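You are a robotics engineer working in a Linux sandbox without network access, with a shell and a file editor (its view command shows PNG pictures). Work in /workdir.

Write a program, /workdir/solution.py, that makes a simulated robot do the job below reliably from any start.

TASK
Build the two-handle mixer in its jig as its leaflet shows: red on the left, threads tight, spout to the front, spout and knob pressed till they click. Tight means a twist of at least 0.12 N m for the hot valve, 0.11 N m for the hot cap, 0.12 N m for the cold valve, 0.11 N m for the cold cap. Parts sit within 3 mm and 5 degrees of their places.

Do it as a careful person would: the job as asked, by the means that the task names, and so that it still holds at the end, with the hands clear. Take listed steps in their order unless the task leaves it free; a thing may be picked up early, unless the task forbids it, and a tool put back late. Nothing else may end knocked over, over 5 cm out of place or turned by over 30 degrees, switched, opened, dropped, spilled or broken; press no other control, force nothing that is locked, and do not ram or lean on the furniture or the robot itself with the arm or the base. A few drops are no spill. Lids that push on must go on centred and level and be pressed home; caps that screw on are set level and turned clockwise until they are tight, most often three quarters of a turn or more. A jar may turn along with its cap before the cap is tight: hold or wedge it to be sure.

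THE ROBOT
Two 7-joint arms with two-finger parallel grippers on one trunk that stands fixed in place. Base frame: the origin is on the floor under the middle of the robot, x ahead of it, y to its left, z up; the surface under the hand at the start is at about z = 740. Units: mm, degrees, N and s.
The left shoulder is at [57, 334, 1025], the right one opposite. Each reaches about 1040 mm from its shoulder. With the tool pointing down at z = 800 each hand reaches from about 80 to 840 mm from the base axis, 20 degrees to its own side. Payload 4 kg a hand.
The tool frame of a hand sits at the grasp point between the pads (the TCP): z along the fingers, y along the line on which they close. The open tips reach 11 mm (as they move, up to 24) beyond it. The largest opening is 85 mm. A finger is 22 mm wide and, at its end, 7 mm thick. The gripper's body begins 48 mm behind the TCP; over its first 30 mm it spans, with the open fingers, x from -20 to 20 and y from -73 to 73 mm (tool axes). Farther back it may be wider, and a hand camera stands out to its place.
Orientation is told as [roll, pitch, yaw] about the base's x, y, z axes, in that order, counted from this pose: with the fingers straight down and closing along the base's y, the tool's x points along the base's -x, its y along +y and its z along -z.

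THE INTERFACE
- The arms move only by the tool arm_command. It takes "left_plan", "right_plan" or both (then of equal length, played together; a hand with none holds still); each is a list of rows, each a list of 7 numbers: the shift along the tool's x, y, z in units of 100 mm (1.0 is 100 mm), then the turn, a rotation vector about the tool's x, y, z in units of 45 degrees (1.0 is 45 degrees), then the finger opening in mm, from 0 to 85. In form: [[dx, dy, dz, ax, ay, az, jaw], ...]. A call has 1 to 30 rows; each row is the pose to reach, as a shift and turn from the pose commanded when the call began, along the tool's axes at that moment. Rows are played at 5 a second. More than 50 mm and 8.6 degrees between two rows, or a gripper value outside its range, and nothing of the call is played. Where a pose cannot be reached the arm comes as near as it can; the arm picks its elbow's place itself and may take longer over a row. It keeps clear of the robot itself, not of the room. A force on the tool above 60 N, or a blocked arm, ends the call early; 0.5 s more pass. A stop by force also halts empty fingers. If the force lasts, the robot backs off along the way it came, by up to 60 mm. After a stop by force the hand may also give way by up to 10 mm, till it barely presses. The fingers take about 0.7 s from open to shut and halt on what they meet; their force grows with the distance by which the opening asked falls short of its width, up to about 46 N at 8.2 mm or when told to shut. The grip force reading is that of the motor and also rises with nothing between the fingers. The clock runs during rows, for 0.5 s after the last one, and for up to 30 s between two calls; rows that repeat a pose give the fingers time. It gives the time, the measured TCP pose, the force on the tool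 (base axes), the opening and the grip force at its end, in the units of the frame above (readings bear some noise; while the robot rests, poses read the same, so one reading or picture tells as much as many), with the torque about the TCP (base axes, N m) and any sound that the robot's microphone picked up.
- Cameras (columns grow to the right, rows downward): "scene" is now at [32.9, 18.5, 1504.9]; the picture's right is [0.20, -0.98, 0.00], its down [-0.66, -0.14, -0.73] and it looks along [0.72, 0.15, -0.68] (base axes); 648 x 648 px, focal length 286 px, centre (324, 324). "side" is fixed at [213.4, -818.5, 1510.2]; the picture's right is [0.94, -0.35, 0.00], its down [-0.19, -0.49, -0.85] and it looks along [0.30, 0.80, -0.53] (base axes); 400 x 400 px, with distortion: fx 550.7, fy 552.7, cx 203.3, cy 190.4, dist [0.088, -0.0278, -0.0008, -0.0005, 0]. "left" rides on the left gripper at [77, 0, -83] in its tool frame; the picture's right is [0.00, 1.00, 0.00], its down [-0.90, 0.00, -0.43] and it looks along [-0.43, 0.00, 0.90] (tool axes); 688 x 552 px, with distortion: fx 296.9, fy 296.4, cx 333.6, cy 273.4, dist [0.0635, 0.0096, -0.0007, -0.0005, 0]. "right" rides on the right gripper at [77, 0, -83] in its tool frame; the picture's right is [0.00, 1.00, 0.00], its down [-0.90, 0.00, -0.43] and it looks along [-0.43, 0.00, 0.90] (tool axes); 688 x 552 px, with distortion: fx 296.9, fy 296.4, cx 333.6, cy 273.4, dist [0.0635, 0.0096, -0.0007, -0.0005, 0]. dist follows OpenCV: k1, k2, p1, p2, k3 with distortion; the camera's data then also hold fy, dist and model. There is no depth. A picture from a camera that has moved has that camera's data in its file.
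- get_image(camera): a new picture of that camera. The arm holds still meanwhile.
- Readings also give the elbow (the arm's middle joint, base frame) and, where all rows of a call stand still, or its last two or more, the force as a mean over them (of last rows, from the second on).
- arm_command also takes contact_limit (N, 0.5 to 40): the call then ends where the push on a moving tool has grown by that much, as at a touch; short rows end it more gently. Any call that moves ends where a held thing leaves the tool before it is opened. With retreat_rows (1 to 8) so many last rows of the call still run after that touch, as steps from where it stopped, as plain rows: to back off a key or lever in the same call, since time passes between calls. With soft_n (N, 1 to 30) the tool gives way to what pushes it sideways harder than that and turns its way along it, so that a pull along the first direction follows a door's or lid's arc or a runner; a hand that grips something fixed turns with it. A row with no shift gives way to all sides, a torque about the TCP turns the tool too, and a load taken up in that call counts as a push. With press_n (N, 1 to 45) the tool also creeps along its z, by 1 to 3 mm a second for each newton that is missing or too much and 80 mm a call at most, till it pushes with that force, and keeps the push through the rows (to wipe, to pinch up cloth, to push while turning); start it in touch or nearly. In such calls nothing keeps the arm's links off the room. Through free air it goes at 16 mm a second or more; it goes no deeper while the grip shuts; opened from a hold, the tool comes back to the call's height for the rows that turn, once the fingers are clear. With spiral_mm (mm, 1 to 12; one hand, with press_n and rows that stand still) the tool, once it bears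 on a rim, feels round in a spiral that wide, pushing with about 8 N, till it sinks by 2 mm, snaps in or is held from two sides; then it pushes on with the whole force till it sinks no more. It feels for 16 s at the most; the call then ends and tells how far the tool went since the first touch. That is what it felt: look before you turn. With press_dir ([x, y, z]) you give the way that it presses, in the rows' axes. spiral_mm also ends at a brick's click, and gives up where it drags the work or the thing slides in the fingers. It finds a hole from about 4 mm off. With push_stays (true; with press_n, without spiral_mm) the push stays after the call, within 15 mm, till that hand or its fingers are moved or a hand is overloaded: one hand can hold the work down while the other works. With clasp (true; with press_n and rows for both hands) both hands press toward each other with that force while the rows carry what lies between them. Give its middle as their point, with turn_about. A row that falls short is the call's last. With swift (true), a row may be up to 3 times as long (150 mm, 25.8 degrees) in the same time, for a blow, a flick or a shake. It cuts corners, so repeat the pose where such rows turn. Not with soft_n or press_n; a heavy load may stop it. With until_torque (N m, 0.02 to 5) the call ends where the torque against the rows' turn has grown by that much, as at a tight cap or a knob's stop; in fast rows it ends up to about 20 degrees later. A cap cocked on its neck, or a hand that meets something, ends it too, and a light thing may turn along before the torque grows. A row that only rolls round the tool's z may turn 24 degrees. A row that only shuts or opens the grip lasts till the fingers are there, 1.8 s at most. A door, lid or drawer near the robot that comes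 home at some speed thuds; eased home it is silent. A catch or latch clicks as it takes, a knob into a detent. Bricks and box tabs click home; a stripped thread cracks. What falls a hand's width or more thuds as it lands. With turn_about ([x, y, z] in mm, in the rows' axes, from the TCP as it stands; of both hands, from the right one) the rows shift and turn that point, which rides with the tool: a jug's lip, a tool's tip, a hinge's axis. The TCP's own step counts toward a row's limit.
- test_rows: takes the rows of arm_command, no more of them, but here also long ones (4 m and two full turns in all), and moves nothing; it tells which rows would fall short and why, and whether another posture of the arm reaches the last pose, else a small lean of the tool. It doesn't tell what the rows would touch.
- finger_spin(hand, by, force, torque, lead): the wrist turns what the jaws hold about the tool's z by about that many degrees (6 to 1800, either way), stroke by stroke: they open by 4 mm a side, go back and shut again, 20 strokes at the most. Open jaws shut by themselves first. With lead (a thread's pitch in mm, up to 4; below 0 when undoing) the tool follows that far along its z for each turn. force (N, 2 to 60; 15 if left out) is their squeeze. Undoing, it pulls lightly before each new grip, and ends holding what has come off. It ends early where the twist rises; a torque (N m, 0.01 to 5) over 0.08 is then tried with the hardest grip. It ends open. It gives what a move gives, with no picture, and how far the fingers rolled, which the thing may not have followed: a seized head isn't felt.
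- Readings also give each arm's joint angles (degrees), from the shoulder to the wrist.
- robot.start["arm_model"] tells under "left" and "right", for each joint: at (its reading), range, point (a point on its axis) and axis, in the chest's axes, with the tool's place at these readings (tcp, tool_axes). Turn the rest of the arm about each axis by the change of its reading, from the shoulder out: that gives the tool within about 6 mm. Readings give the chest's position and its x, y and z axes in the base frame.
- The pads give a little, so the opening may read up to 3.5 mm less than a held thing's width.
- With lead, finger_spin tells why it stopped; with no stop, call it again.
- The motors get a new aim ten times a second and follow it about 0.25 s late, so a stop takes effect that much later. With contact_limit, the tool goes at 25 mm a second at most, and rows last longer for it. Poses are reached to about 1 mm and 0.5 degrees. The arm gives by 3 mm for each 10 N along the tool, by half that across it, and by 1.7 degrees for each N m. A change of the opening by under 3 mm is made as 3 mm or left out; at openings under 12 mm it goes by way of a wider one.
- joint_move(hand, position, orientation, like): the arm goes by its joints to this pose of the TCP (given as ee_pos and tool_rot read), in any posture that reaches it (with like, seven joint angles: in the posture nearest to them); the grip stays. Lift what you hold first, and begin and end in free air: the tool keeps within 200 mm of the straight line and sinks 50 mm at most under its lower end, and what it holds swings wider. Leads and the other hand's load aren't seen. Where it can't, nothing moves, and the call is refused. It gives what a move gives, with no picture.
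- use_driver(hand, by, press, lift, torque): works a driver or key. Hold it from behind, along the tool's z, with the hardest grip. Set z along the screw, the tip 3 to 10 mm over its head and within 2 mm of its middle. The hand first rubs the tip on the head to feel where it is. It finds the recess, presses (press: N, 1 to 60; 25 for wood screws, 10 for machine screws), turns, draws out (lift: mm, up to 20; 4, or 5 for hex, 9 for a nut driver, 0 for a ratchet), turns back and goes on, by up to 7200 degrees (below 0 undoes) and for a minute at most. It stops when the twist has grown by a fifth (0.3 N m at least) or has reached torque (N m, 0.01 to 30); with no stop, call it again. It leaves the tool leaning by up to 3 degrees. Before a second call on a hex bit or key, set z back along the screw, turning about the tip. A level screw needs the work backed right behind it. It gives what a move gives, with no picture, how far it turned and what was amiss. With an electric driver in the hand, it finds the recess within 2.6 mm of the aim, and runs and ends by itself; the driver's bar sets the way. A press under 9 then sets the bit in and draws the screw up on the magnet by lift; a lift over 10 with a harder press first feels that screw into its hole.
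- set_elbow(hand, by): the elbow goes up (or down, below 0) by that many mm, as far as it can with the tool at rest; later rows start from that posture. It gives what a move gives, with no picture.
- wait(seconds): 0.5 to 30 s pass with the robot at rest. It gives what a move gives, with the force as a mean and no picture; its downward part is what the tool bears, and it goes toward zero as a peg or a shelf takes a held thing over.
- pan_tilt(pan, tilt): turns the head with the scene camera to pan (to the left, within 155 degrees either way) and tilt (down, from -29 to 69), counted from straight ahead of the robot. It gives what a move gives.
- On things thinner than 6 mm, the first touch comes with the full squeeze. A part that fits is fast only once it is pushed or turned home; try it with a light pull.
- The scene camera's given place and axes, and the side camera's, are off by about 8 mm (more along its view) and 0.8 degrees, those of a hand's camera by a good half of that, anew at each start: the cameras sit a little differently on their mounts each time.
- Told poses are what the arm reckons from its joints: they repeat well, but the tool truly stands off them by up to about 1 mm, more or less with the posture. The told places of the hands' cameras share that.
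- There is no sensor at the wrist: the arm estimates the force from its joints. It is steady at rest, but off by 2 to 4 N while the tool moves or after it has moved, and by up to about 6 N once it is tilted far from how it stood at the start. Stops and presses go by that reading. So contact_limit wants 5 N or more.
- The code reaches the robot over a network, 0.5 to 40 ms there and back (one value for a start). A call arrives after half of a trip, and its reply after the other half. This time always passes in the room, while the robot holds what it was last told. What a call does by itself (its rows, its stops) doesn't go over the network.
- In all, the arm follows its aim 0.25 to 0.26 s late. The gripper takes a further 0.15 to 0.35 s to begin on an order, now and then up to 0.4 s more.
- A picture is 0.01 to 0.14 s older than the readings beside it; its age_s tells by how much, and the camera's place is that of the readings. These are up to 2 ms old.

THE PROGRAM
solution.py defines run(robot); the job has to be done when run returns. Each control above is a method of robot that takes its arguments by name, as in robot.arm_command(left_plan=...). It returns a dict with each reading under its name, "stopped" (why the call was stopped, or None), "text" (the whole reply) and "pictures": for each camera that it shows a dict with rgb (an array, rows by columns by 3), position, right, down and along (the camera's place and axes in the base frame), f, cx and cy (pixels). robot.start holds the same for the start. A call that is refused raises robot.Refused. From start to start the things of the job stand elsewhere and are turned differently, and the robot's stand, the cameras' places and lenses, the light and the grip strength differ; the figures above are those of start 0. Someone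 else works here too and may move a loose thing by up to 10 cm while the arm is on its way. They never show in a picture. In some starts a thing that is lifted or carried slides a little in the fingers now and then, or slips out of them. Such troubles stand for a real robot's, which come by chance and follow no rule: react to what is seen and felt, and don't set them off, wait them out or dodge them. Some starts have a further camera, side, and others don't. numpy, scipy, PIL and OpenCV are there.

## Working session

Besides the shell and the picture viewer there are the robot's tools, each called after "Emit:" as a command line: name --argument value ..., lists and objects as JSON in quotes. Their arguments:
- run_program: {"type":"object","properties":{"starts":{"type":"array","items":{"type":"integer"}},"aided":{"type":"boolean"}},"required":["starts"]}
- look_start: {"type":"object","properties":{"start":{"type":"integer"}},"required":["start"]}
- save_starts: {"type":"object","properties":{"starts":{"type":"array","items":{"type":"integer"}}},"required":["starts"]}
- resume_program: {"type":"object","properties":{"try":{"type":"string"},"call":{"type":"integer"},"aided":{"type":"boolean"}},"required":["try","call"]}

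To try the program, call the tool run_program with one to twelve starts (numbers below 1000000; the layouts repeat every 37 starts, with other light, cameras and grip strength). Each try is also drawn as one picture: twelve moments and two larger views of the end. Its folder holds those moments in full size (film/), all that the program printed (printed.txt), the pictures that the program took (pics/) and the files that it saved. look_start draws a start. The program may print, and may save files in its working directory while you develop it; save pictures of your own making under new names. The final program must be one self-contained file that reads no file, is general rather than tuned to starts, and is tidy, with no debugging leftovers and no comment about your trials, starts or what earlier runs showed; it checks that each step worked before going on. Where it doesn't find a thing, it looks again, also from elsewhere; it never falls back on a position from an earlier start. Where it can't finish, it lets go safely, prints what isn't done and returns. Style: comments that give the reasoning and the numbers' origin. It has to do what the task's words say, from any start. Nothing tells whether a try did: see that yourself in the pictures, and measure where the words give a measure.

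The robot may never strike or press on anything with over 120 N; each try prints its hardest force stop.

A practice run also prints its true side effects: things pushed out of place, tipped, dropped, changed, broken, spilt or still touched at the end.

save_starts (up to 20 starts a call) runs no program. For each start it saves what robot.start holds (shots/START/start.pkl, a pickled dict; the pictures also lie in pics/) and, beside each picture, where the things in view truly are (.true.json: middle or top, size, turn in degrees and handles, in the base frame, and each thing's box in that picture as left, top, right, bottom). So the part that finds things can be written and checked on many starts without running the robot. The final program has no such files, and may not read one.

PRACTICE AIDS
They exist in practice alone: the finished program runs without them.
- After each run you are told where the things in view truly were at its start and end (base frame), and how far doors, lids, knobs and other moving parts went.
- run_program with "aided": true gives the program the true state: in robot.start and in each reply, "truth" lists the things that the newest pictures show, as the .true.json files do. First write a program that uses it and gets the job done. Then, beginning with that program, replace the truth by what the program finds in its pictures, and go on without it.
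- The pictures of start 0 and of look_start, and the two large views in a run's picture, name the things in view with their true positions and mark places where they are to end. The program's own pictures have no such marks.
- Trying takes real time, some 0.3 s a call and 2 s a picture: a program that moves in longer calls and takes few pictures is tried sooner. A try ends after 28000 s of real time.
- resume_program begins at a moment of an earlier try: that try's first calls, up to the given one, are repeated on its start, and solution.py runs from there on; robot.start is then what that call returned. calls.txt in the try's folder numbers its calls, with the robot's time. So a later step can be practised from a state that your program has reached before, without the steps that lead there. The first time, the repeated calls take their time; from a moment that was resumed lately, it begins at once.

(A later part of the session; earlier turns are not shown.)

```bash
cd /workdir && wc -l src/*.py zdev.py; cat src/h_job.py
```

```text
   337 src/a_base.py
   327 src/b_vision.py
   242 src/c_arm.py
   231 src/d_scene.py
   225 src/e_search.py
   245 src/f_plan.py
   151 src/g_steps.py
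   592 src/h_job.py
    67 zdev.py
  2417 total


# ------------------------------------------------------------------------------------------
# The job.
# ------------------------------------------------------------------------------------------
ATTEMPTS = 8
# Where the hands look for parts, in the work frame: the first five cover the board.
LOOKOUTS = [(-90, 250), (90, 250), (-110, 0), (-90, -250), (90, -250),
            (110, 0), (-260, 150), (-260, -150), (-100, 450), (-100, -450), (100, 450), (100, -450)]
TWIST = 0.35  # N m: the torque reading wanders by up to 0.3 while the wrist turns


class Job:
    def __init__(self, robot):
        self.readings = dict(robot.start)
        self.arms = [Arm(robot, self.readings, name) for name in ("left", "right")]
        self.scene = None
        self.busy = None      # the arm that isn't parked
        self.load = None      # what it holds, in the tool's frame
        self.origin = None    # the tool's pose and the grip with which that was taken
        self.last_seen = {}   # where each kind of part went missing
        self.turned = {}      # how far each threaded part has been turned
        self.fast = set()     # the parts that are tight or have clicked
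        self.done = []

    # Getting about.
    def go(self, arm, tool):
        if self.busy is not arm:
            self.park()
        self.busy = arm
        travel(arm, self.scene, tool, self.load)

    def park(self):
        """The arm's posture depends on the way it came: its elbow drifts outward over time, and a
        hand that has leant far may come back with its wrist bent the wrong way round."""
        arm, self.busy = self.busy, None
        if not arm:
            return
        try:
            travel(arm, self.scene, arm.parking)
            if arm.reading("elbow")[2] > 1400 and not arm.contorted:
                return
        except Trouble:  # a move by the joints may sink 50 mm, so it begins over everything
            arm.play(arm.way(arm.aim, arm.within_reach(raised(arm.aim, HIGHEST_WAY - arm.aim[2, 3]))))
        print("unwind", arm.name)  # DEV
        arm.unwind()

    def look_at(self, point, distance, count, arms=None, subject=None):
        views = []
        stops = viewpoints(arms or self.arms, self.scene, point, distance, count, subject)
        for arm, tool in sorted(stops, key=lambda stop: stop[0].roll(stop[1])):
            if self.busy is not arm:
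                self.park()
            arm.jaw = OPEN
            self.go(arm, tool)
            views.append(arm.look())
        return views

    def look_closely(self, thing, arms=None):
        return self.look_at(thing.centre, 45 + thing.shape.radius, 2, arms, thing)

    # Finding things.
    def survey(self):
        """Find the board with the head, then calibrate each hand's camera on it and look for
        the parts."""
        for arm in self.arms:
            arm.move(arm.parking)
            arm.rest_posture = arm.reading("joint angles")
        for pan, nod in ((0, 42), (20, 36), (-20, 36), (0, 55)):
            self.arms[0].call("pan_tilt", pan=pan, tilt=nod)
            work = find_board(View(self.arms[0].call("get_image", camera="scene")["pictures"]["scene"]))
            if work is None:
                continue
            self.scene = scene = Scene(work)
            views = []
            for arm in self.arms:
                own = self.look_at(apply(scene.work, PORT_TOP * Z), 130, 5, [arm])
                for x, y in LOOKOUTS[:5]:
                    if (y + 1) * arm.side > 0:
                        own += self.look_at(apply(scene.work, (x, y, 0)), 200, 2, [arm])
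                fit = calibrate(arm, scene, own)
                print("calibrated", arm.name, round(fit, 2), scene.work[:3, 3])  # DEV
                if fit < 0.45:  # a true fit gives 0.55 or more
                    break
                views += own
            else:
                search(self.missing(), scene, views)
                print("missing", self.missing())  # DEV
                return
            self.park()
        raise Trouble("the board wasn't found")

    def missing(self):
        kinds = [step.kind for step in STEPS if step.name not in self.scene.mounted]
        for thing in self.scene.loose:
            kinds.remove(thing.kind)
        return kinds

    def lose(self, part, point):
        self.scene.loose = [thing for thing in self.scene.loose if thing.tag is not part.tag]
        self.last_seen[part.kind] = point

    def find(self, step):
        """The part for the step. One that isn't known is sought where it was last, then all over."""
        scene, views = self.scene, []
        last = self.last_seen.get(step.kind, scene.work[:3, 3]) * [1, 1, 0] + scene.work[2, 3] * Z
        places = sorted(apply(scene.work, np.c_[LOOKOUTS, np.zeros(len(LOOKOUTS))]),
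                        key=lambda place: np.linalg.norm(place - last))
        for place, count in [(last, 3)] + [(place, 2) for place in places]:
            if step.kind not in self.missing():
                break
            views += self.look_at(place, 190, count)
            for thing in list(scene.loose):
                near = views_of(thing.sample, views, scene.things(thing), 3)
                if len(near) > 1 and likeness(refine(thing, near), near, scene.things()) < LIKELY / 2:
                    self.lose(thing, thing.centre)
            self.seek_on_seat(step, views)
            if step.name in scene.mounted:
                return None
            search(self.missing(), scene, views)
        parts = [thing for thing in scene.loose if thing.kind == step.kind]
        if not parts:
            raise Trouble(f"the {step.name} wasn't found")
        seat = apply(scene.work, (step.x, step.y, step.home))
        return min(parts, key=lambda part: np.linalg.norm((part.centre - seat)[:2]))

    def seated(self, step):
        """The step's mounted part, in the base frame."""
        return self.scene.placed(self.scene.mounted[step.name])[0]

    def on_seat(self, step, views, heights):
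        """The step's part fitted over its seat from these heights above home, how far above home
        it is, and its likeness."""
        scene, others = self.scene, self.scene.things()
        part = self.seated(step) if step.name in scene.mounted else Thing(step.kind, None)
        leans = [np.eye(4)]
        if step.kind in ("rod", "knob"):
            leans += [turned_about(ROD_PIVOT, apply(turned(Z, side), X), ROD_LEAN)
                      for side in range(0, 360, 45)]
        poses = [scene.work @ lean @ shifted(step.x, step.y, step.home + height) @ spin
                 for lean in leans for height in heights
                 for spin in spins(step.kind, PERIOD.get(step.kind, 0))]
        play = 0.5 if step.kind in ("rod", "knob", "spout") else 0.1
        rise = 0.3 if step.kind == "rod" else 2
        part = best_fit(part, poses, views, others, spread=(play, play, rise, 2 * play, 2 * play, 5))
        return part, part.pose[2, 3] - scene.work[2, 3] - step.home, likeness(part, views, others)

    def seek_on_seat(self, step, views):
        """A part that was let go over its seat may have got there, or be stuck on the way."""
        seat = Thing(step.kind, self.scene.work @ shifted(step.x, step.y, step.home))
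        views = views_of(seat.sample[seat.sample[:, 2] > seat.centre[2]], views, [], 3)
        if len(views) > 1:
            part, height, score = self.on_seat(step, views, np.arange(0, step.entry - step.home + 3, 3))
            if score > 1.2 * LIKELY and height < step.proud + 2:
                self.mount(step, part)
            elif score > 1.2 * LIKELY:
                self.scene.loose.append(part)

    def mount(self, step, part):
        """Note the part as sitting on its seat. Only rod, knob and spout have play to lean."""
        seen = inv(self.scene.work) @ part.pose
        height = step.home + step.proud * (step.name not in self.fast)
        pose = shifted(step.x, step.y, height) @ turned(Z, heading(seen[:3, 0]))
        if step.kind in ("rod", "knob"):
            top = apply(seen, part.shape.high[2] * Z)
            lean = turned_about(ROD_PIVOT, rotation_vector(swing(Z, top - ROD_PIVOT)))
            pose = lean @ pose
            if step.kind == "knob":
                self.scene.mounted["rod"].pose = lean @ shifted(step.x, step.y, ROD_FOOT)
        elif step.kind == "spout":
            pose = raised(seen, height - seen[2, 3])
        self.scene.mounted[step.name] = part.at(pose)

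    def measure(self, step, views=None):
        """Refit a mounted part, from near by if the views leave a doubt. Returns how far above
        home it is."""
        for views in (views, None):
            views = views or self.look_closely(self.seated(step))
            track(self.scene, views)
            part, height, score = self.on_seat(step, views, {0, step.proud})
            print("measure", step.name, round(height, 1), round(score, 2), "off", apply(inv(self.scene.work), part.centre)[:2] - (step.x, step.y), "yaw", round(heading(part.pose[:3, 0]), 1), self.scene.work[:2, 3])  # DEV
            if score > 0.7 * LIKELY and height < step.proud + 2.5:
                self.mount(step, part)
                return height
        del self.scene.mounted[step.name]
        self.lose(part, part.centre)
        raise Trouble(f"the {step.name} isn't on its seat")

    # Carrying.
    def bring(self, step, part):
        """Take the part to its seat, or to where it can be taken better."""
        scene = self.scene
        plan, _ = plan_step(self.arms, scene, part, step, self.arms)
        views = self.look_closely(part, plan and [plan.arm])
        self.last_seen[part.kind] = part.centre
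        part = relocate(part, scene, views)
        if not part:
            raise Trouble(f"the {step.name} isn't where it was")
        arm = self.busy
        plan, direct = plan_step(self.arms, scene, part, step, [arm])
        if not plan:
            raise Trouble(f"the hands can't get at the {step.name}")
        print("plan", step.name, direct, arm.name, round(plan.cost, 1), part.centre, round(tilt(part.pose)), "lean", round(angle((plan.take @ plan.grasp)[:3, 2], -Z)), round(angle((plan.put @ plan.grasp)[:3, 2], -Z)))  # DEV
        goal = self.pick(part, plan, views)
        if direct:
            self.insert(step, plan, goal)
        else:
            self.set_down(arm, plan.put @ plan.grasp, plan.grip)

    @staticmethod
    def reach_in(arm, tool):
        """The last of the way to a grasp. A touch just short of it is the table under the tips."""
        arm.move(backed_off(tool, 22))
        short = arm.feel(tool)
        if short > 3.5:
            raise Trouble("something is in the fingers' way")
        if short > 1.2:
            arm.move(backed_off(arm.aim, 1))

    @staticmethod
    def grasp(arm, grip, name, jaw=0):
        arm.grip(jaw)
        if not grip.narrow - 3.5 < arm.gap < grip.wide + 2:  # the pads give by up to 3.5 mm
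            raise Trouble(f"the {name} isn't between the fingers")

    def let_go(self, arm, grip):
        """Open well clear of the part, as far as its neighbours allow, and back away."""
        points = self.scene.obstacles()

        def roomy(boxes):
            return floor_clearance(self.scene, arm.pose, boxes) > 2 and all(
                hand_clearance(backed_off(arm.pose, back), boxes[:4], points) > 5
                for back in (0, 15, 30, APPROACH))

        openings = [grip.wide + more for more in (24, 18, 13) if roomy(hand_boxes(grip.wide + more))]
        arm.grip(max(openings + [grip.wide + grip.play]))
        arm.move(backed_off(arm.aim, APPROACH), 15)

    def pick(self, part, plan, views):
        """Take the part and lift it. Returns the pose that the plan is to give it."""
        scene, arm, grip = self.scene, plan.arm, plan.grip
        arm.jaw = grip.wide + grip.play
        self.go(arm, backed_off(plan.take @ plan.grasp, APPROACH))
        view, others = arm.look(), scene.things(part)
        seen = settled(refine(part, views + [view], others, (2, 2, 2, 2, 2, 2), (3, 2, 1.5)))
        fit = agreement(refine(seen, [view], others, (0.3,) * 6, (3, 2)), [view], others)
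        print("  before", round(fit, 2), seen.centre - part.centre)  # DEV
        self.lose(part, part.centre)
        if fit < 0.12:  # bare board gives about 0.05
            raise Trouble(f"the {part.kind} has been moved")
        tool = seen.pose @ inv(part.pose) @ plan.take @ plan.grasp
        self.reach_in(arm, tool)
        self.grasp(arm, grip, part.kind)
        x, _, z = (inv(arm.pose) @ tool)[:3, 3]
        held = inv(plan.take @ plan.grasp) @ part.pose
        if part.kind == "handle":  # its arms centre it on the pads
            x = 0
        if grip is VALVE_GRIP:  # the pads turn the hexagon to their liking
            held = inv(plan.grasp) @ turned(Z, 30 if arm.gap < 24 else 0)
        self.load, self.origin = part.at(shifted(x, 0, z) @ held), (tool, grip)
        arm.move(raised(arm.aim, LIFT), 12)
        return plan.put @ plan.grasp @ held

    def sight_load(self, arm, view):
        """Refit the held part. Between the pads it can only slide down and swing."""
        part, others = self.load.at(arm.pose @ self.load.pose), self.scene.things()
        closing = arm.pose[:3, 1]
        axes = turned(Z, heading(closing) - 90)
        poses = [turned_about(arm.pose[:3, 3], closing, swung) @ raised(part.pose, -slid)
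                 for slid in (0, 3, 6) for swung in (0, -3, 3)]
        spread = (0.1, 0.1, 1, 0.1, 1, 0.5 if part.kind == "spout" else 0.01)
        fits = [best_fit(part, starts, [view], others, 2, spread=spread, axes=axes)
                for starts in ([part.pose], poses)]
        scores = [agreement(fit, [view], others) for fit in fits]
        slid = int(scores[1] > 1.15 * scores[0])  # one picture tells little along its line of sight
        print("  in hand", np.array(scores) * 100, slid, apply(inv(axes), fits[slid].pose[:3, 3] - part.pose[:3, 3]), rotation_vector(inv(axes) @ fits[slid].pose @ inv(part.pose) @ axes))  # DEV
        if scores[slid] > 0.4:  # a poorer fit errs more than the grasp does
            part = fits[slid]
            self.load = part.at(inv(arm.pose) @ part.pose)
        return part

    @staticmethod
    def lower(arm, tool, near=3.5, round_by=4):
        """Feel down to this pose or a little beyond, and round the rim if that is in the way.
        Returns whether the tool ends near the pose."""
        at_rest = arm.push
        short = arm.feel(raised(tool, -2)) - 2
        print("  lower", round(short, 1))  # DEV
        if short > near:
            arm.spiral(round_by)
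            arm.ease(at_rest)
            short = arm.feel(raised(arm.aim, tool[2, 3] - 2 - arm.aim[2, 3])) - 2
            print("  spiral", round(short, 1), arm.pose[:3, 3] - tool[:3, 3])  # DEV
        arm.ease(at_rest)
        return short <= near

    def insert(self, step, plan, goal):
        """Lower the held part onto its seat, let go, and look that it is there."""
        scene, arm = self.scene, plan.arm
        goal, as_taken = inv(scene.work) @ goal, self.load.pose
        depth = step.entry - goal[2, 3]
        near = np.clip(depth - 13, 3.5, 16)  # a part that is 13 mm on slides the rest by itself
        for again in (False, True):
            self.go(arm, raised(scene.work @ goal, depth + HOVER) @ inv(self.load.pose))
            view = arm.look()
            track(scene, [view], [self.sight_load(arm, view)])
            seat = scene.work @ goal
            # The knob is aimed at the leaning rod's tip. If it misses, it drags the rod along;
            # circled round the guide's axis, more widely than the rod can lean, it finds the tip.
            if step.kind == "knob" and not again:
                tip = apply(scene.work @ scene.mounted["rod"].pose, SHAPES["rod"].high[2] * Z)
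                seat = shifted(*(tip - seat[:3, 3])[:2]) @ seat
            tool = seat @ inv(self.load.pose)
            arm.move(raised(tool, depth + 6))
            # The picture may err about a slide in the fingers, so the hand has to get as low as
            # it would without one.
            slid = max((tool @ as_taken)[2, 3] - seat[2, 3], 0)
            if self.lower(arm, raised(tool, -slid), near, 7 if step.kind == "knob" else 4):
                break
            arm.move(raised(arm.aim, tool[2, 3] + depth + HOVER - arm.aim[2, 3]), 12)
        else:
            raise Trouble(f"the {step.name} won't go in")
        part, self.load = self.load, None
        self.mount(step, part.at(scene.work @ shifted(step.x, step.y, step.home)
                                 @ turned(Z, heading(goal[:3, 0]))))
        self.let_go(arm, plan.grip)
        self.measure(step, None if step.kind in ("rod", "spout") else [arm.look()])

    def set_down(self, arm, tool, grip):
        self.go(arm, raised(tool, LIFT))
        self.lower(arm, tool, 7)
        part, self.load = self.load, None
        self.last_seen[part.kind] = apply(arm.pose, part.centre)
        self.let_go(arm, grip)

    def recover(self):
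        """Leave the hand empty and in free air. A part that it still holds goes back to where it
        was taken or, failing that, straight down."""
        arm = self.busy
        if self.load and arm.gap > 2.5:
            with suppress(Trouble):
                arm.move(arm.within_reach(raised(arm.aim, 20)), 10)
                return self.set_down(arm, *self.origin)
        if self.load and arm.gap > 2.5:
            with suppress(Trouble):
                arm.feel(raised(arm.aim, TABLE_TOP - arm.aim[2, 3]))
        if self.load:
            self.last_seen[self.load.kind], self.load = arm.pose[:3, 3], None
        if arm:
            with suppress(Trouble):
                arm.grip(max(arm.jaw, arm.gap + 14))
                arm.move(arm.within_reach(backed_off(arm.aim, APPROACH)), 10)
            if arm.contorted:
                with suppress(Trouble):
                    self.park()

    # Making parts fast.
    def screw(self, step):
        """Turn the part clockwise, stroke by stroke, till the thread's end stops it."""
        scene, grip = self.scene, GRIPS[step.kind][0]
        part = scene.mounted[step.name]
        hexagon = grip is VALVE_GRIP
        home = shifted(step.x, step.y, step.home) @ turned(Z, heading(part.pose[:3, 0]))
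        arm, grasp, stroke = plan_turning(
            self.arms, scene, part.at(scene.work @ home), grip,
            range(30, 360, 60) if hexagon else range(0, 360, 20), 60 if hexagon else 10, 300)
        print("screw", step.name, arm.name, stroke, round(angle(grasp[:3, 2], -Z)))  # DEV
        opening, length = grip.wide + grip.play, 360 * step.proud / step.pitch
        total, stops = self.turned.get(step.name, 0), []
        most = max(total, length) + 360

        def tool(turn, total):
            height = max(1 - total / length, 0) * step.proud
            return raised(scene.work @ home, height) @ turned(Z, -turn) @ grasp

        def between(start, end):
            return np.linspace(start, end, int(abs(end - start) / ROW_TURN) + 2)[1:]

        def twist(start, end, **options):
            """Returns how far into the stroke the hand got, and whether the torque stopped it."""
            stopped = arm.play([tool(turn, total + turn) for turn in between(start, end)], **options)
            if stopped and "torque" not in stopped:
                raise Trouble(f"the {arm.name} arm stopped: {stopped}")
            across = (inv(scene.work @ home) @ arm.pose @ inv(grasp))[:3, 0]
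            print("  stroke", round(total + wrap(-heading(across) - stroke / 2) + stroke / 2), "stopped" if stopped else "", arm.gap)  # DEV
            return wrap(-heading(across) - stroke / 2) + stroke / 2, bool(stopped)

        def valve_stroke():
            """A tight valve's corners pry the fingers apart, which takes 0.22 N m or more: a
            squeeze of 20 N on 11 mm. Near the thread's end the hand goes in short bits, lest the
            pads jump a corner."""
            self.grasp(arm, grip, step.name, grip.narrow - 5)
            width, made, stopped, free_run = arm.gap, 0, False, length - 20 - total
            while made < stroke - 3 and arm.gap < width + 1:
                width = min(width, arm.gap)
                if made < free_run - 10 and not stopped:
                    made, stopped = twist(made, min(free_run, stroke), until_torque=TWIST)
                else:
                    made, stopped = twist(made, min(made + 10, stroke))
            return made, arm.gap >= width + 1

        def cap_stroke():
            """The joints' friction may end a turn too, but not three times in a row."""
            self.grasp(arm, grip, step.name)
            made = 0
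            while made < stroke - 5:
                made, stopped = twist(made, stroke, until_torque=TWIST)
                stops.extend([total + made] * stopped)
                if len(stops) > 2 and stops[-1] - stops[-3] < 70:
                    return made, True
            return made, False

        def next_stroke(made):
            arm.grip(opening)
            arm.follow([tool(turn, total) for turn in between(made, 0)])

        arm.jaw = opening
        self.go(arm, backed_off(tool(0, total), APPROACH))
        track(scene, [arm.look()])
        self.reach_in(arm, tool(0, total))
        while True:
            made, tight = valve_stroke() if hexagon else cap_stroke()
            total = self.turned[step.name] = total + made
            if tight or total > most:
                break
            next_stroke(made)
        if tight and not hexagon:
            # A stopped hand swings back a little and may undo the cap or the valve under it, so
            # the last turn runs its course. The pads slip at about 0.3 N m: well over what is
            # asked, and too little to harm a thread.
            next_stroke(made)
            self.grasp(arm, grip, step.name)
            twist(0, 30)
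        arm.grip(opening)
        arm.move(backed_off(arm.aim, APPROACH), 15)
        # If the stop didn't come where the thread ends, the part's height has to tell.
        if not (tight and abs(total - length) < 120) and self.measure(step) > 1.2:
            raise Trouble(f"the {step.name} isn't tight")
        self.fast.add(step.name)
        self.mount(step, self.seated(step))

    def click(self, step, arm):
        """Press harder and harder till the click is heard. Small steps of force let pads that
        begin to slip go only a few millimetres."""
        at_rest, point = arm.push, apply(arm.pose, tip_reach(arm.gap) * Z)
        for force in range(12, 46, 3):
            stopped = arm.press(force, point)
            sunk = point[2] - apply(arm.pose, tip_reach(arm.gap) * Z)[2]
            print("  press", force, arm.reading("ft_force"), apply(arm.pose, tip_reach(arm.gap) * Z) - point, self.readings.get("clicked"))  # DEV
            if self.readings["clicked"]:
                self.fast.add(step.name)
            if self.readings["clicked"] or stopped or sunk > 5:
                break
        arm.ease(at_rest)

    def press_knob(self, step):
        """The knob clicks only while it is straight on the rod, and a push on its top cocks it
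        unless the pushing face is level. So the pads hold it; they pass on 23 to 31 N. If that
        is too little, the flat of the shut fingers takes over."""
        self.hold_knob(step)
        if step.name not in self.fast:
            arm, tool = plan_knob_press(self.arms, self.scene, self.seated(step))
            arm.jaw = 0
            self.go(arm, raised(tool, 25))
            arm.move(raised(tool, 8))
            arm.feel(raised(tool, -3))
            self.click(step, arm)
            arm.move(raised(arm.aim, LIFT), 15)
            self.measure(step)

    def hold_knob(self, step):
        """Take the knob, stand the rod upright by it, and press it if it hasn't clicked yet."""
        knob = self.seated(step)
        upright = turned_about(apply(self.scene.work, ROD_PIVOT),
                               rotation_vector(swing(knob.pose[:3, 2], Z)))
        plan = plan_move(self.arms, self.scene, knob,
                         Berths(spun(upright @ knob.pose, range(0, 360, 10)), 0, 1))
        if not plan:
            return
        arm, grip, tool = plan.arm, plan.grip, plan.take @ plan.grasp
        print("hold knob", arm.name, round(plan.cost, 1), round(tilt(knob.pose), 1), "lean", round(angle(tool[:3, 2], -Z)))  # DEV
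        arm.jaw = grip.wide + grip.play
        self.go(arm, backed_off(tool, APPROACH))
        self.reach_in(arm, tool)
        self.grasp(arm, grip, step.name)
        arm.move(upright @ tool, 2)
        self.mount(step, knob.at(upright @ knob.pose))
        if step.name not in self.fast:
            self.click(step, arm)
        self.let_go(arm, grip)
        self.measure(step)

    def stand_up_rod(self, step):
        for _ in range(3):
            if tilt(self.seated(step).pose) > ROD_LEAN / 2:
                self.hold_knob(step)

    def press_spout(self, step):
        """Held from above at the start of its bend, the spout follows the hand's turn and is
        pressed along its axis. It is turned to the front first: once home it is stiff."""
        scene, spout, grip = self.scene, self.seated(step), SPOUT_TOP_GRIP
        height = step.home + step.proud * (step.name not in self.fast)
        front = scene.work @ shifted(step.x, step.y, height) @ turned(Z, 180)
        off = self.swivel(step)
        arm, grasp = plan_spout_press(self.arms, scene, spout, (front, front @ turned(Z, off)))
        print("spout", arm.name, round(off), round(angle(grasp[:3, 2], -Z)))  # DEV
        arm.jaw = grip.wide + grip.play
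        tool = front @ turned(Z, off) @ grasp
        self.go(arm, backed_off(tool, APPROACH))
        self.reach_in(arm, tool)
        self.grasp(arm, grip, step.name)
        arm.follow([front @ turned(Z, turn) @ grasp
                    for turn in np.linspace(off, 0, int(abs(off) / 5) + 2)[1:]])
        self.mount(step, spout.at(front))
        if step.name not in self.fast:
            self.click(step, arm)
        self.let_go(arm, grip)
        self.measure(step)

    def swivel(self, step):
        """How far the mounted part is turned from pointing to the front."""
        return wrap(heading(self.scene.mounted[step.name].pose[:3, 0]) - 180, PERIOD[step.kind])

    def check_square(self, step):
        """A handle may turn a little as it settles; once seated it turns only with its valve, so
        one that is askew has to come off again."""
        if abs(self.swivel(step)) > 3.5:
            self.measure(step)
        if abs(self.swivel(step)) > 4.5:
            self.scene.loose.append(self.seated(step))
            del self.scene.mounted[step.name]
            raise Trouble(f"the {step.name} is askew")

    def install(self, step):
        self.readings["clicked"] = False
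        for attempt in range(ATTEMPTS):
            try:
                part = step.name not in self.scene.mounted and self.find(step)
                if part:
                    self.bring(step, part)
                if step.name not in self.scene.mounted:
                    continue
                if step.pitch:
                    self.screw(step)
                if step.kind == "handle" and attempt < 3:
                    self.check_square(step)
                if step.clicks and step.name not in self.fast:
                    (self.press_knob if step.kind == "knob" else self.press_spout)(step)
                    if step.name not in self.fast:
                        raise Trouble(f"the {step.name} didn't click")
                if step.kind == "knob":
                    self.stand_up_rod(step)
                if step.kind == "spout" and abs(self.swivel(step)) > 3:
                    self.press_spout(step)
                    raise Trouble("the spout didn't point to the front")
                self.done.append(step.name)
                return
            except Trouble as trouble:
                print(f"{step.name}: {trouble}")
                self.recover()
        raise Trouble(f"gave up on the {step.name}")

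    def inspect(self):
        """A last look at all that shows of the mixer; the valves are under their shrouds."""
        views = self.look_at(apply(self.scene.work, 110 * Z), 130, 4)
        for step in STEPS[2:]:
            try:
                self.measure(step, views)
                if step.kind == "knob":  # the spout's click may have toppled the rod
                    self.stand_up_rod(step)
            except Trouble as trouble:
                print(f"{step.name}: {trouble}")
                self.recover()
            if step.name not in self.scene.mounted:
                self.done.remove(step.name)


def run(robot):
    job = Job(robot)
    try:
        job.survey()
        for step in STEPS:
            job.install(step)
        job.inspect()
    except Exception as trouble:  # whatever it is, the hands are to let go
        print(__import__("traceback").format_exc())  # DEV
        print(f"Stopped: {trouble}.")
        job.recover()
    with suppress(Trouble):
        job.park()
    left = [step.name for step in STEPS if step.name not in job.done]
    print(f"Not done: {', '.join(left)}." if left else "The mixer is built.")
```

```bash
cd /workdir && cat src/g_steps.py
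```

```text
# ------------------------------------------------------------------------------------------
# The leaflet's steps. Heights are those of a part's lower end above the board.
# ------------------------------------------------------------------------------------------
class Step(NamedTuple):
    name: str
    kind: str
    x: float
    y: float
    home: float          # its height in the end
    entry: float         # the top of what it goes into, onto or past
    proud: float = 0.0   # how far above home it comes to rest before it is screwed or pressed
    pitch: float = 0.0   # of its thread
    clicks: bool = False


ROD_FOOT = 39.5
STEPS = [
    Step("hot valve", "hot valve", 0, PORT_Y, 58, PORT_TOP, 4.5, 1.5),
    Step("cold valve", "cold valve", 0, -PORT_Y, 58, PORT_TOP, 4.5, 1.5),
    Step("hot shroud", "shroud", 0, PORT_Y, PLATE_TOP, 125),
    Step("cold shroud", "shroud", 0, -PORT_Y, PLATE_TOP, 125),
    Step("hot handle", "handle", 0, PORT_Y, 96, 125),
    Step("cold handle", "handle", 0, -PORT_Y, 96, 125),
    Step("hot cap", "hot cap", 0, PORT_Y, 116, 125, 3.1, 1.0),
    Step("cold cap", "cold cap", 0, -PORT_Y, 116, 125, 3.1, 1.0),
    Step("rod", "rod", GUIDE_X, 0, ROD_FOOT, GUIDE_TOP),
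    Step("knob", "knob", GUIDE_X, 0, 126, 134.5, 1.5, clicks=True),
    Step("ring", "ring", 0, 0, PLATE_TOP, 112),
    Step("spout", "spout", 0, 0, 59.5, HUB_TOP, 1.5, clicks=True),
]
HOVER = 10.0  # above the entry
# The rod has play in its guide: it stands upright, or leans about this point by up to 2.5 degrees.
ROD_PIVOT, ROD_LEAN = np.array([GUIDE_X, 0, 51]), 2.5
SPOUT_TOP_GRIP = Grip(18, 18, 101, 125, slant=30, play=16)  # the pads reach into the bend


def seat_berths(step, scene):
    """The seat, in all the turns that the hand may have there. The handles' arms end square to
    the body. The ring may slide down the hub for the last bit, as the fingers have little room."""
    seat = scene.work @ shifted(step.x, step.y, step.home + step.proud)
    turns = {"handle": range(45, 360, 90), "ring": range(0, 360, 5)}.get(step.kind, range(0, 360, 10))
    drops = (0, 6, 12, 18) if step.kind == "ring" else (0,)
    return Berths([frame for drop in drops for frame in spun(raised(seat, drop), turns)],
                  np.repeat(drops, len(turns)) / 10, step.entry + HOVER - step.home - step.proud,
                  -scene.work[:3, 0] if step.kind == "spout" else None)


def free_spots(scene, part):
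    """The handiest point on the board with room for the part and the fingers, and another."""
    grid = np.mgrid[-80:121:20, -300:301:20, :1].reshape(3, -1).T
    edge = np.minimum(grid[:, :2] - BOARD_LOW, BOARD_HIGH - grid[:, :2]).min(1)
    spots = apply(scene.work, grid)
    room = np.minimum(cKDTree(scene.obstacles(part)[:, :2]).query(spots[:, :2])[0], edge + 15)
    cost = (np.maximum(part.shape.radius + 35 - room, 0) * 20 + 2 * grid[:, 0]
            + np.abs(spots[:, 1]))
    spots = spots[np.argsort(cost)]
    return spots[0], next(spot for spot in spots if np.linalg.norm(spot - spots[0]) > 120)


def rest_berths(scene, part):
    """Ways to set the part down at a free spot: upright if it stands so, else on its side."""
    middle = shifted(z=-part.shape.centre[2])
    radius = part.shape.high[1]
    lies = [(shifted(z=radius) @ ON_SIDE @ turned(Z, turn) @ middle, 2) for turn in (0, 180)]
    if part.kind in ("shroud", "handle", "hot cap", "cold cap", "knob", "ring"):
        lies = lies * (part.kind != "handle") + [(UPRIGHT, 0)]
    options = [(shifted(*spot) @ turned(Z, turn) @ lie, cost + extra) for lie, cost in lies
               for extra, spot in enumerate(free_spots(scene, part)) for turn in range(0, 360, 30)]
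    return Berths(*zip(*options), LIFT)


def plan_step(arms, scene, part, step, takers):
    """A plan by which one of the takers brings the part to its seat, and True; or else to where
    it can be taken better, and False. The plan is None if they can't get at the part."""
    seat = seat_berths(step, scene)
    plan = plan_move(takers, scene, part, seat)
    if plan:
        return plan, True
    rest = rest_berths(scene, part)
    for _ in range(0 if step.kind == "spout" else 5):  # the spout doesn't lie as it is put
        plan = plan_move(takers, scene, part, rest)
        if not plan:
            break
        if plan_move(arms, scene, part.at(plan.put @ inv(plan.take) @ part.pose), seat):
            return plan, False
        rest.costs = rest.costs + [3 * (angle(frame[:3, 2], plan.put[:3, 2]) < 40)
                                   for frame in rest.frames]
    return plan_fetch(takers, scene, part, free_spots(scene, part)), False


def plan_turning(arms, scene, part, grip, start_turns, multiple, most):
    """The arm, its grasp in the part's frame and the longest clockwise stroke that it can make,
    as a multiple of so many degrees. The stroke may begin at any of the start turns."""
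    points = scene.obstacles(part)
    points = points[np.linalg.norm(points - part.centre, axis=1) < 250]
    part_points = points[np.linalg.norm(points - part.centre, axis=1) < 40]
    options = []
    for slant in (0, 5, -5, 10, -10, 15, -15, 20, -20, 30, -30):
        roomy = [(cost + crowding(scene, part_points, part.pose @ grasp, grip, 1), grasp)
                 for cost, grasp in grasps(grip, slant)]
        grasp_cost, grasp = min(roomy, key=lambda pair: pair[0])
        tools = np.array(spun(part.pose, range(0, 360, 10))) @ grasp
        free = np.array([crowding(scene, points, tool, grip, 1) < np.inf for tool in tools])
        for arm in arms:
            efforts = np.array([max(arm.effort(tool), arm.effort(backed_off(tool, APPROACH)))
                                for tool in tools])
            for start in start_turns:
                order = (start // 10 - np.arange(most // 10 + 1)) % 36
                count = np.cumprod((free & (efforts < 1.1))[order]).sum()
                stroke = 10 * (count - 1) // multiple * multiple
                if stroke >= 30:
                    options.append((grasp_cost + efforts[order[:count]].mean() + abs(slant) / 20
                                    + 1.5 * most / stroke, arm, turned(Z, start) @ grasp, stroke))
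    if not options:
        raise Trouble(f"the hands can't get at the {part.kind}")
    return min(options, key=lambda option: option[0])[1:]


def plan_knob_press(arms, scene, knob):
    """The arm, and its pose with a level face of the shut fingers on the knob's top: their ends
    or, where the arm is too short for that, their side."""
    top = apply(knob.pose, knob.shape.high[2] * Z)
    points, boxes, options = scene.obstacles(knob), hand_boxes(0), []
    for arm, side in itertools.product(arms, range(0, 360, 15)):
        tipped = 90 * np.cross(apply(turned(Z, side), X), Z)
        for tool in (backed_off(tool_pose(top, side), tip_reach(0)),
                     tool_pose(top, side, tipped) @ shifted(PAD_HALF_WIDTH, 0, 8 - tip_reach(0))):
            room = max(hand_clearance(tool, boxes, points), 0.1)
            options.append((strain(arm, tool, LIFT) + 4 / room, arm, tool))
    cost, arm, tool = min(options, key=lambda option: option[0])
    if cost > 20:
        raise Trouble("the hands can't get at the knob")
    return arm, tool


def plan_spout_press(arms, scene, spout, poses):
    """The arm and its grasp on the top of the riser, good for the spout at both poses."""
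    points, grip, options = scene.obstacles(spout), SPOUT_TOP_GRIP, []
    for slant, flip in itertools.product(range(-20, 21, 5), (0, 180)):
        flipped = ((cost, turned(Z, flip) @ grasp) for cost, grasp in grasps(grip, slant))
        good = (pair for pair in flipped if spares(spout.at(np.eye(4)), pair[1], grip))
        for (cost, grasp), arm in itertools.product(itertools.islice(good, 1), arms):
            cost += sum(strain(arm, pose @ grasp, 1) + crowding(scene, points, pose @ grasp, grip, 1)
                        for pose in poses)
            options.append((cost + abs(slant) / 10, arm, grasp))
    cost, arm, grasp = min(options, key=lambda option: option[0])
    if cost == np.inf:
        raise Trouble("the hands can't get at the spout")
    return arm, grasp
```

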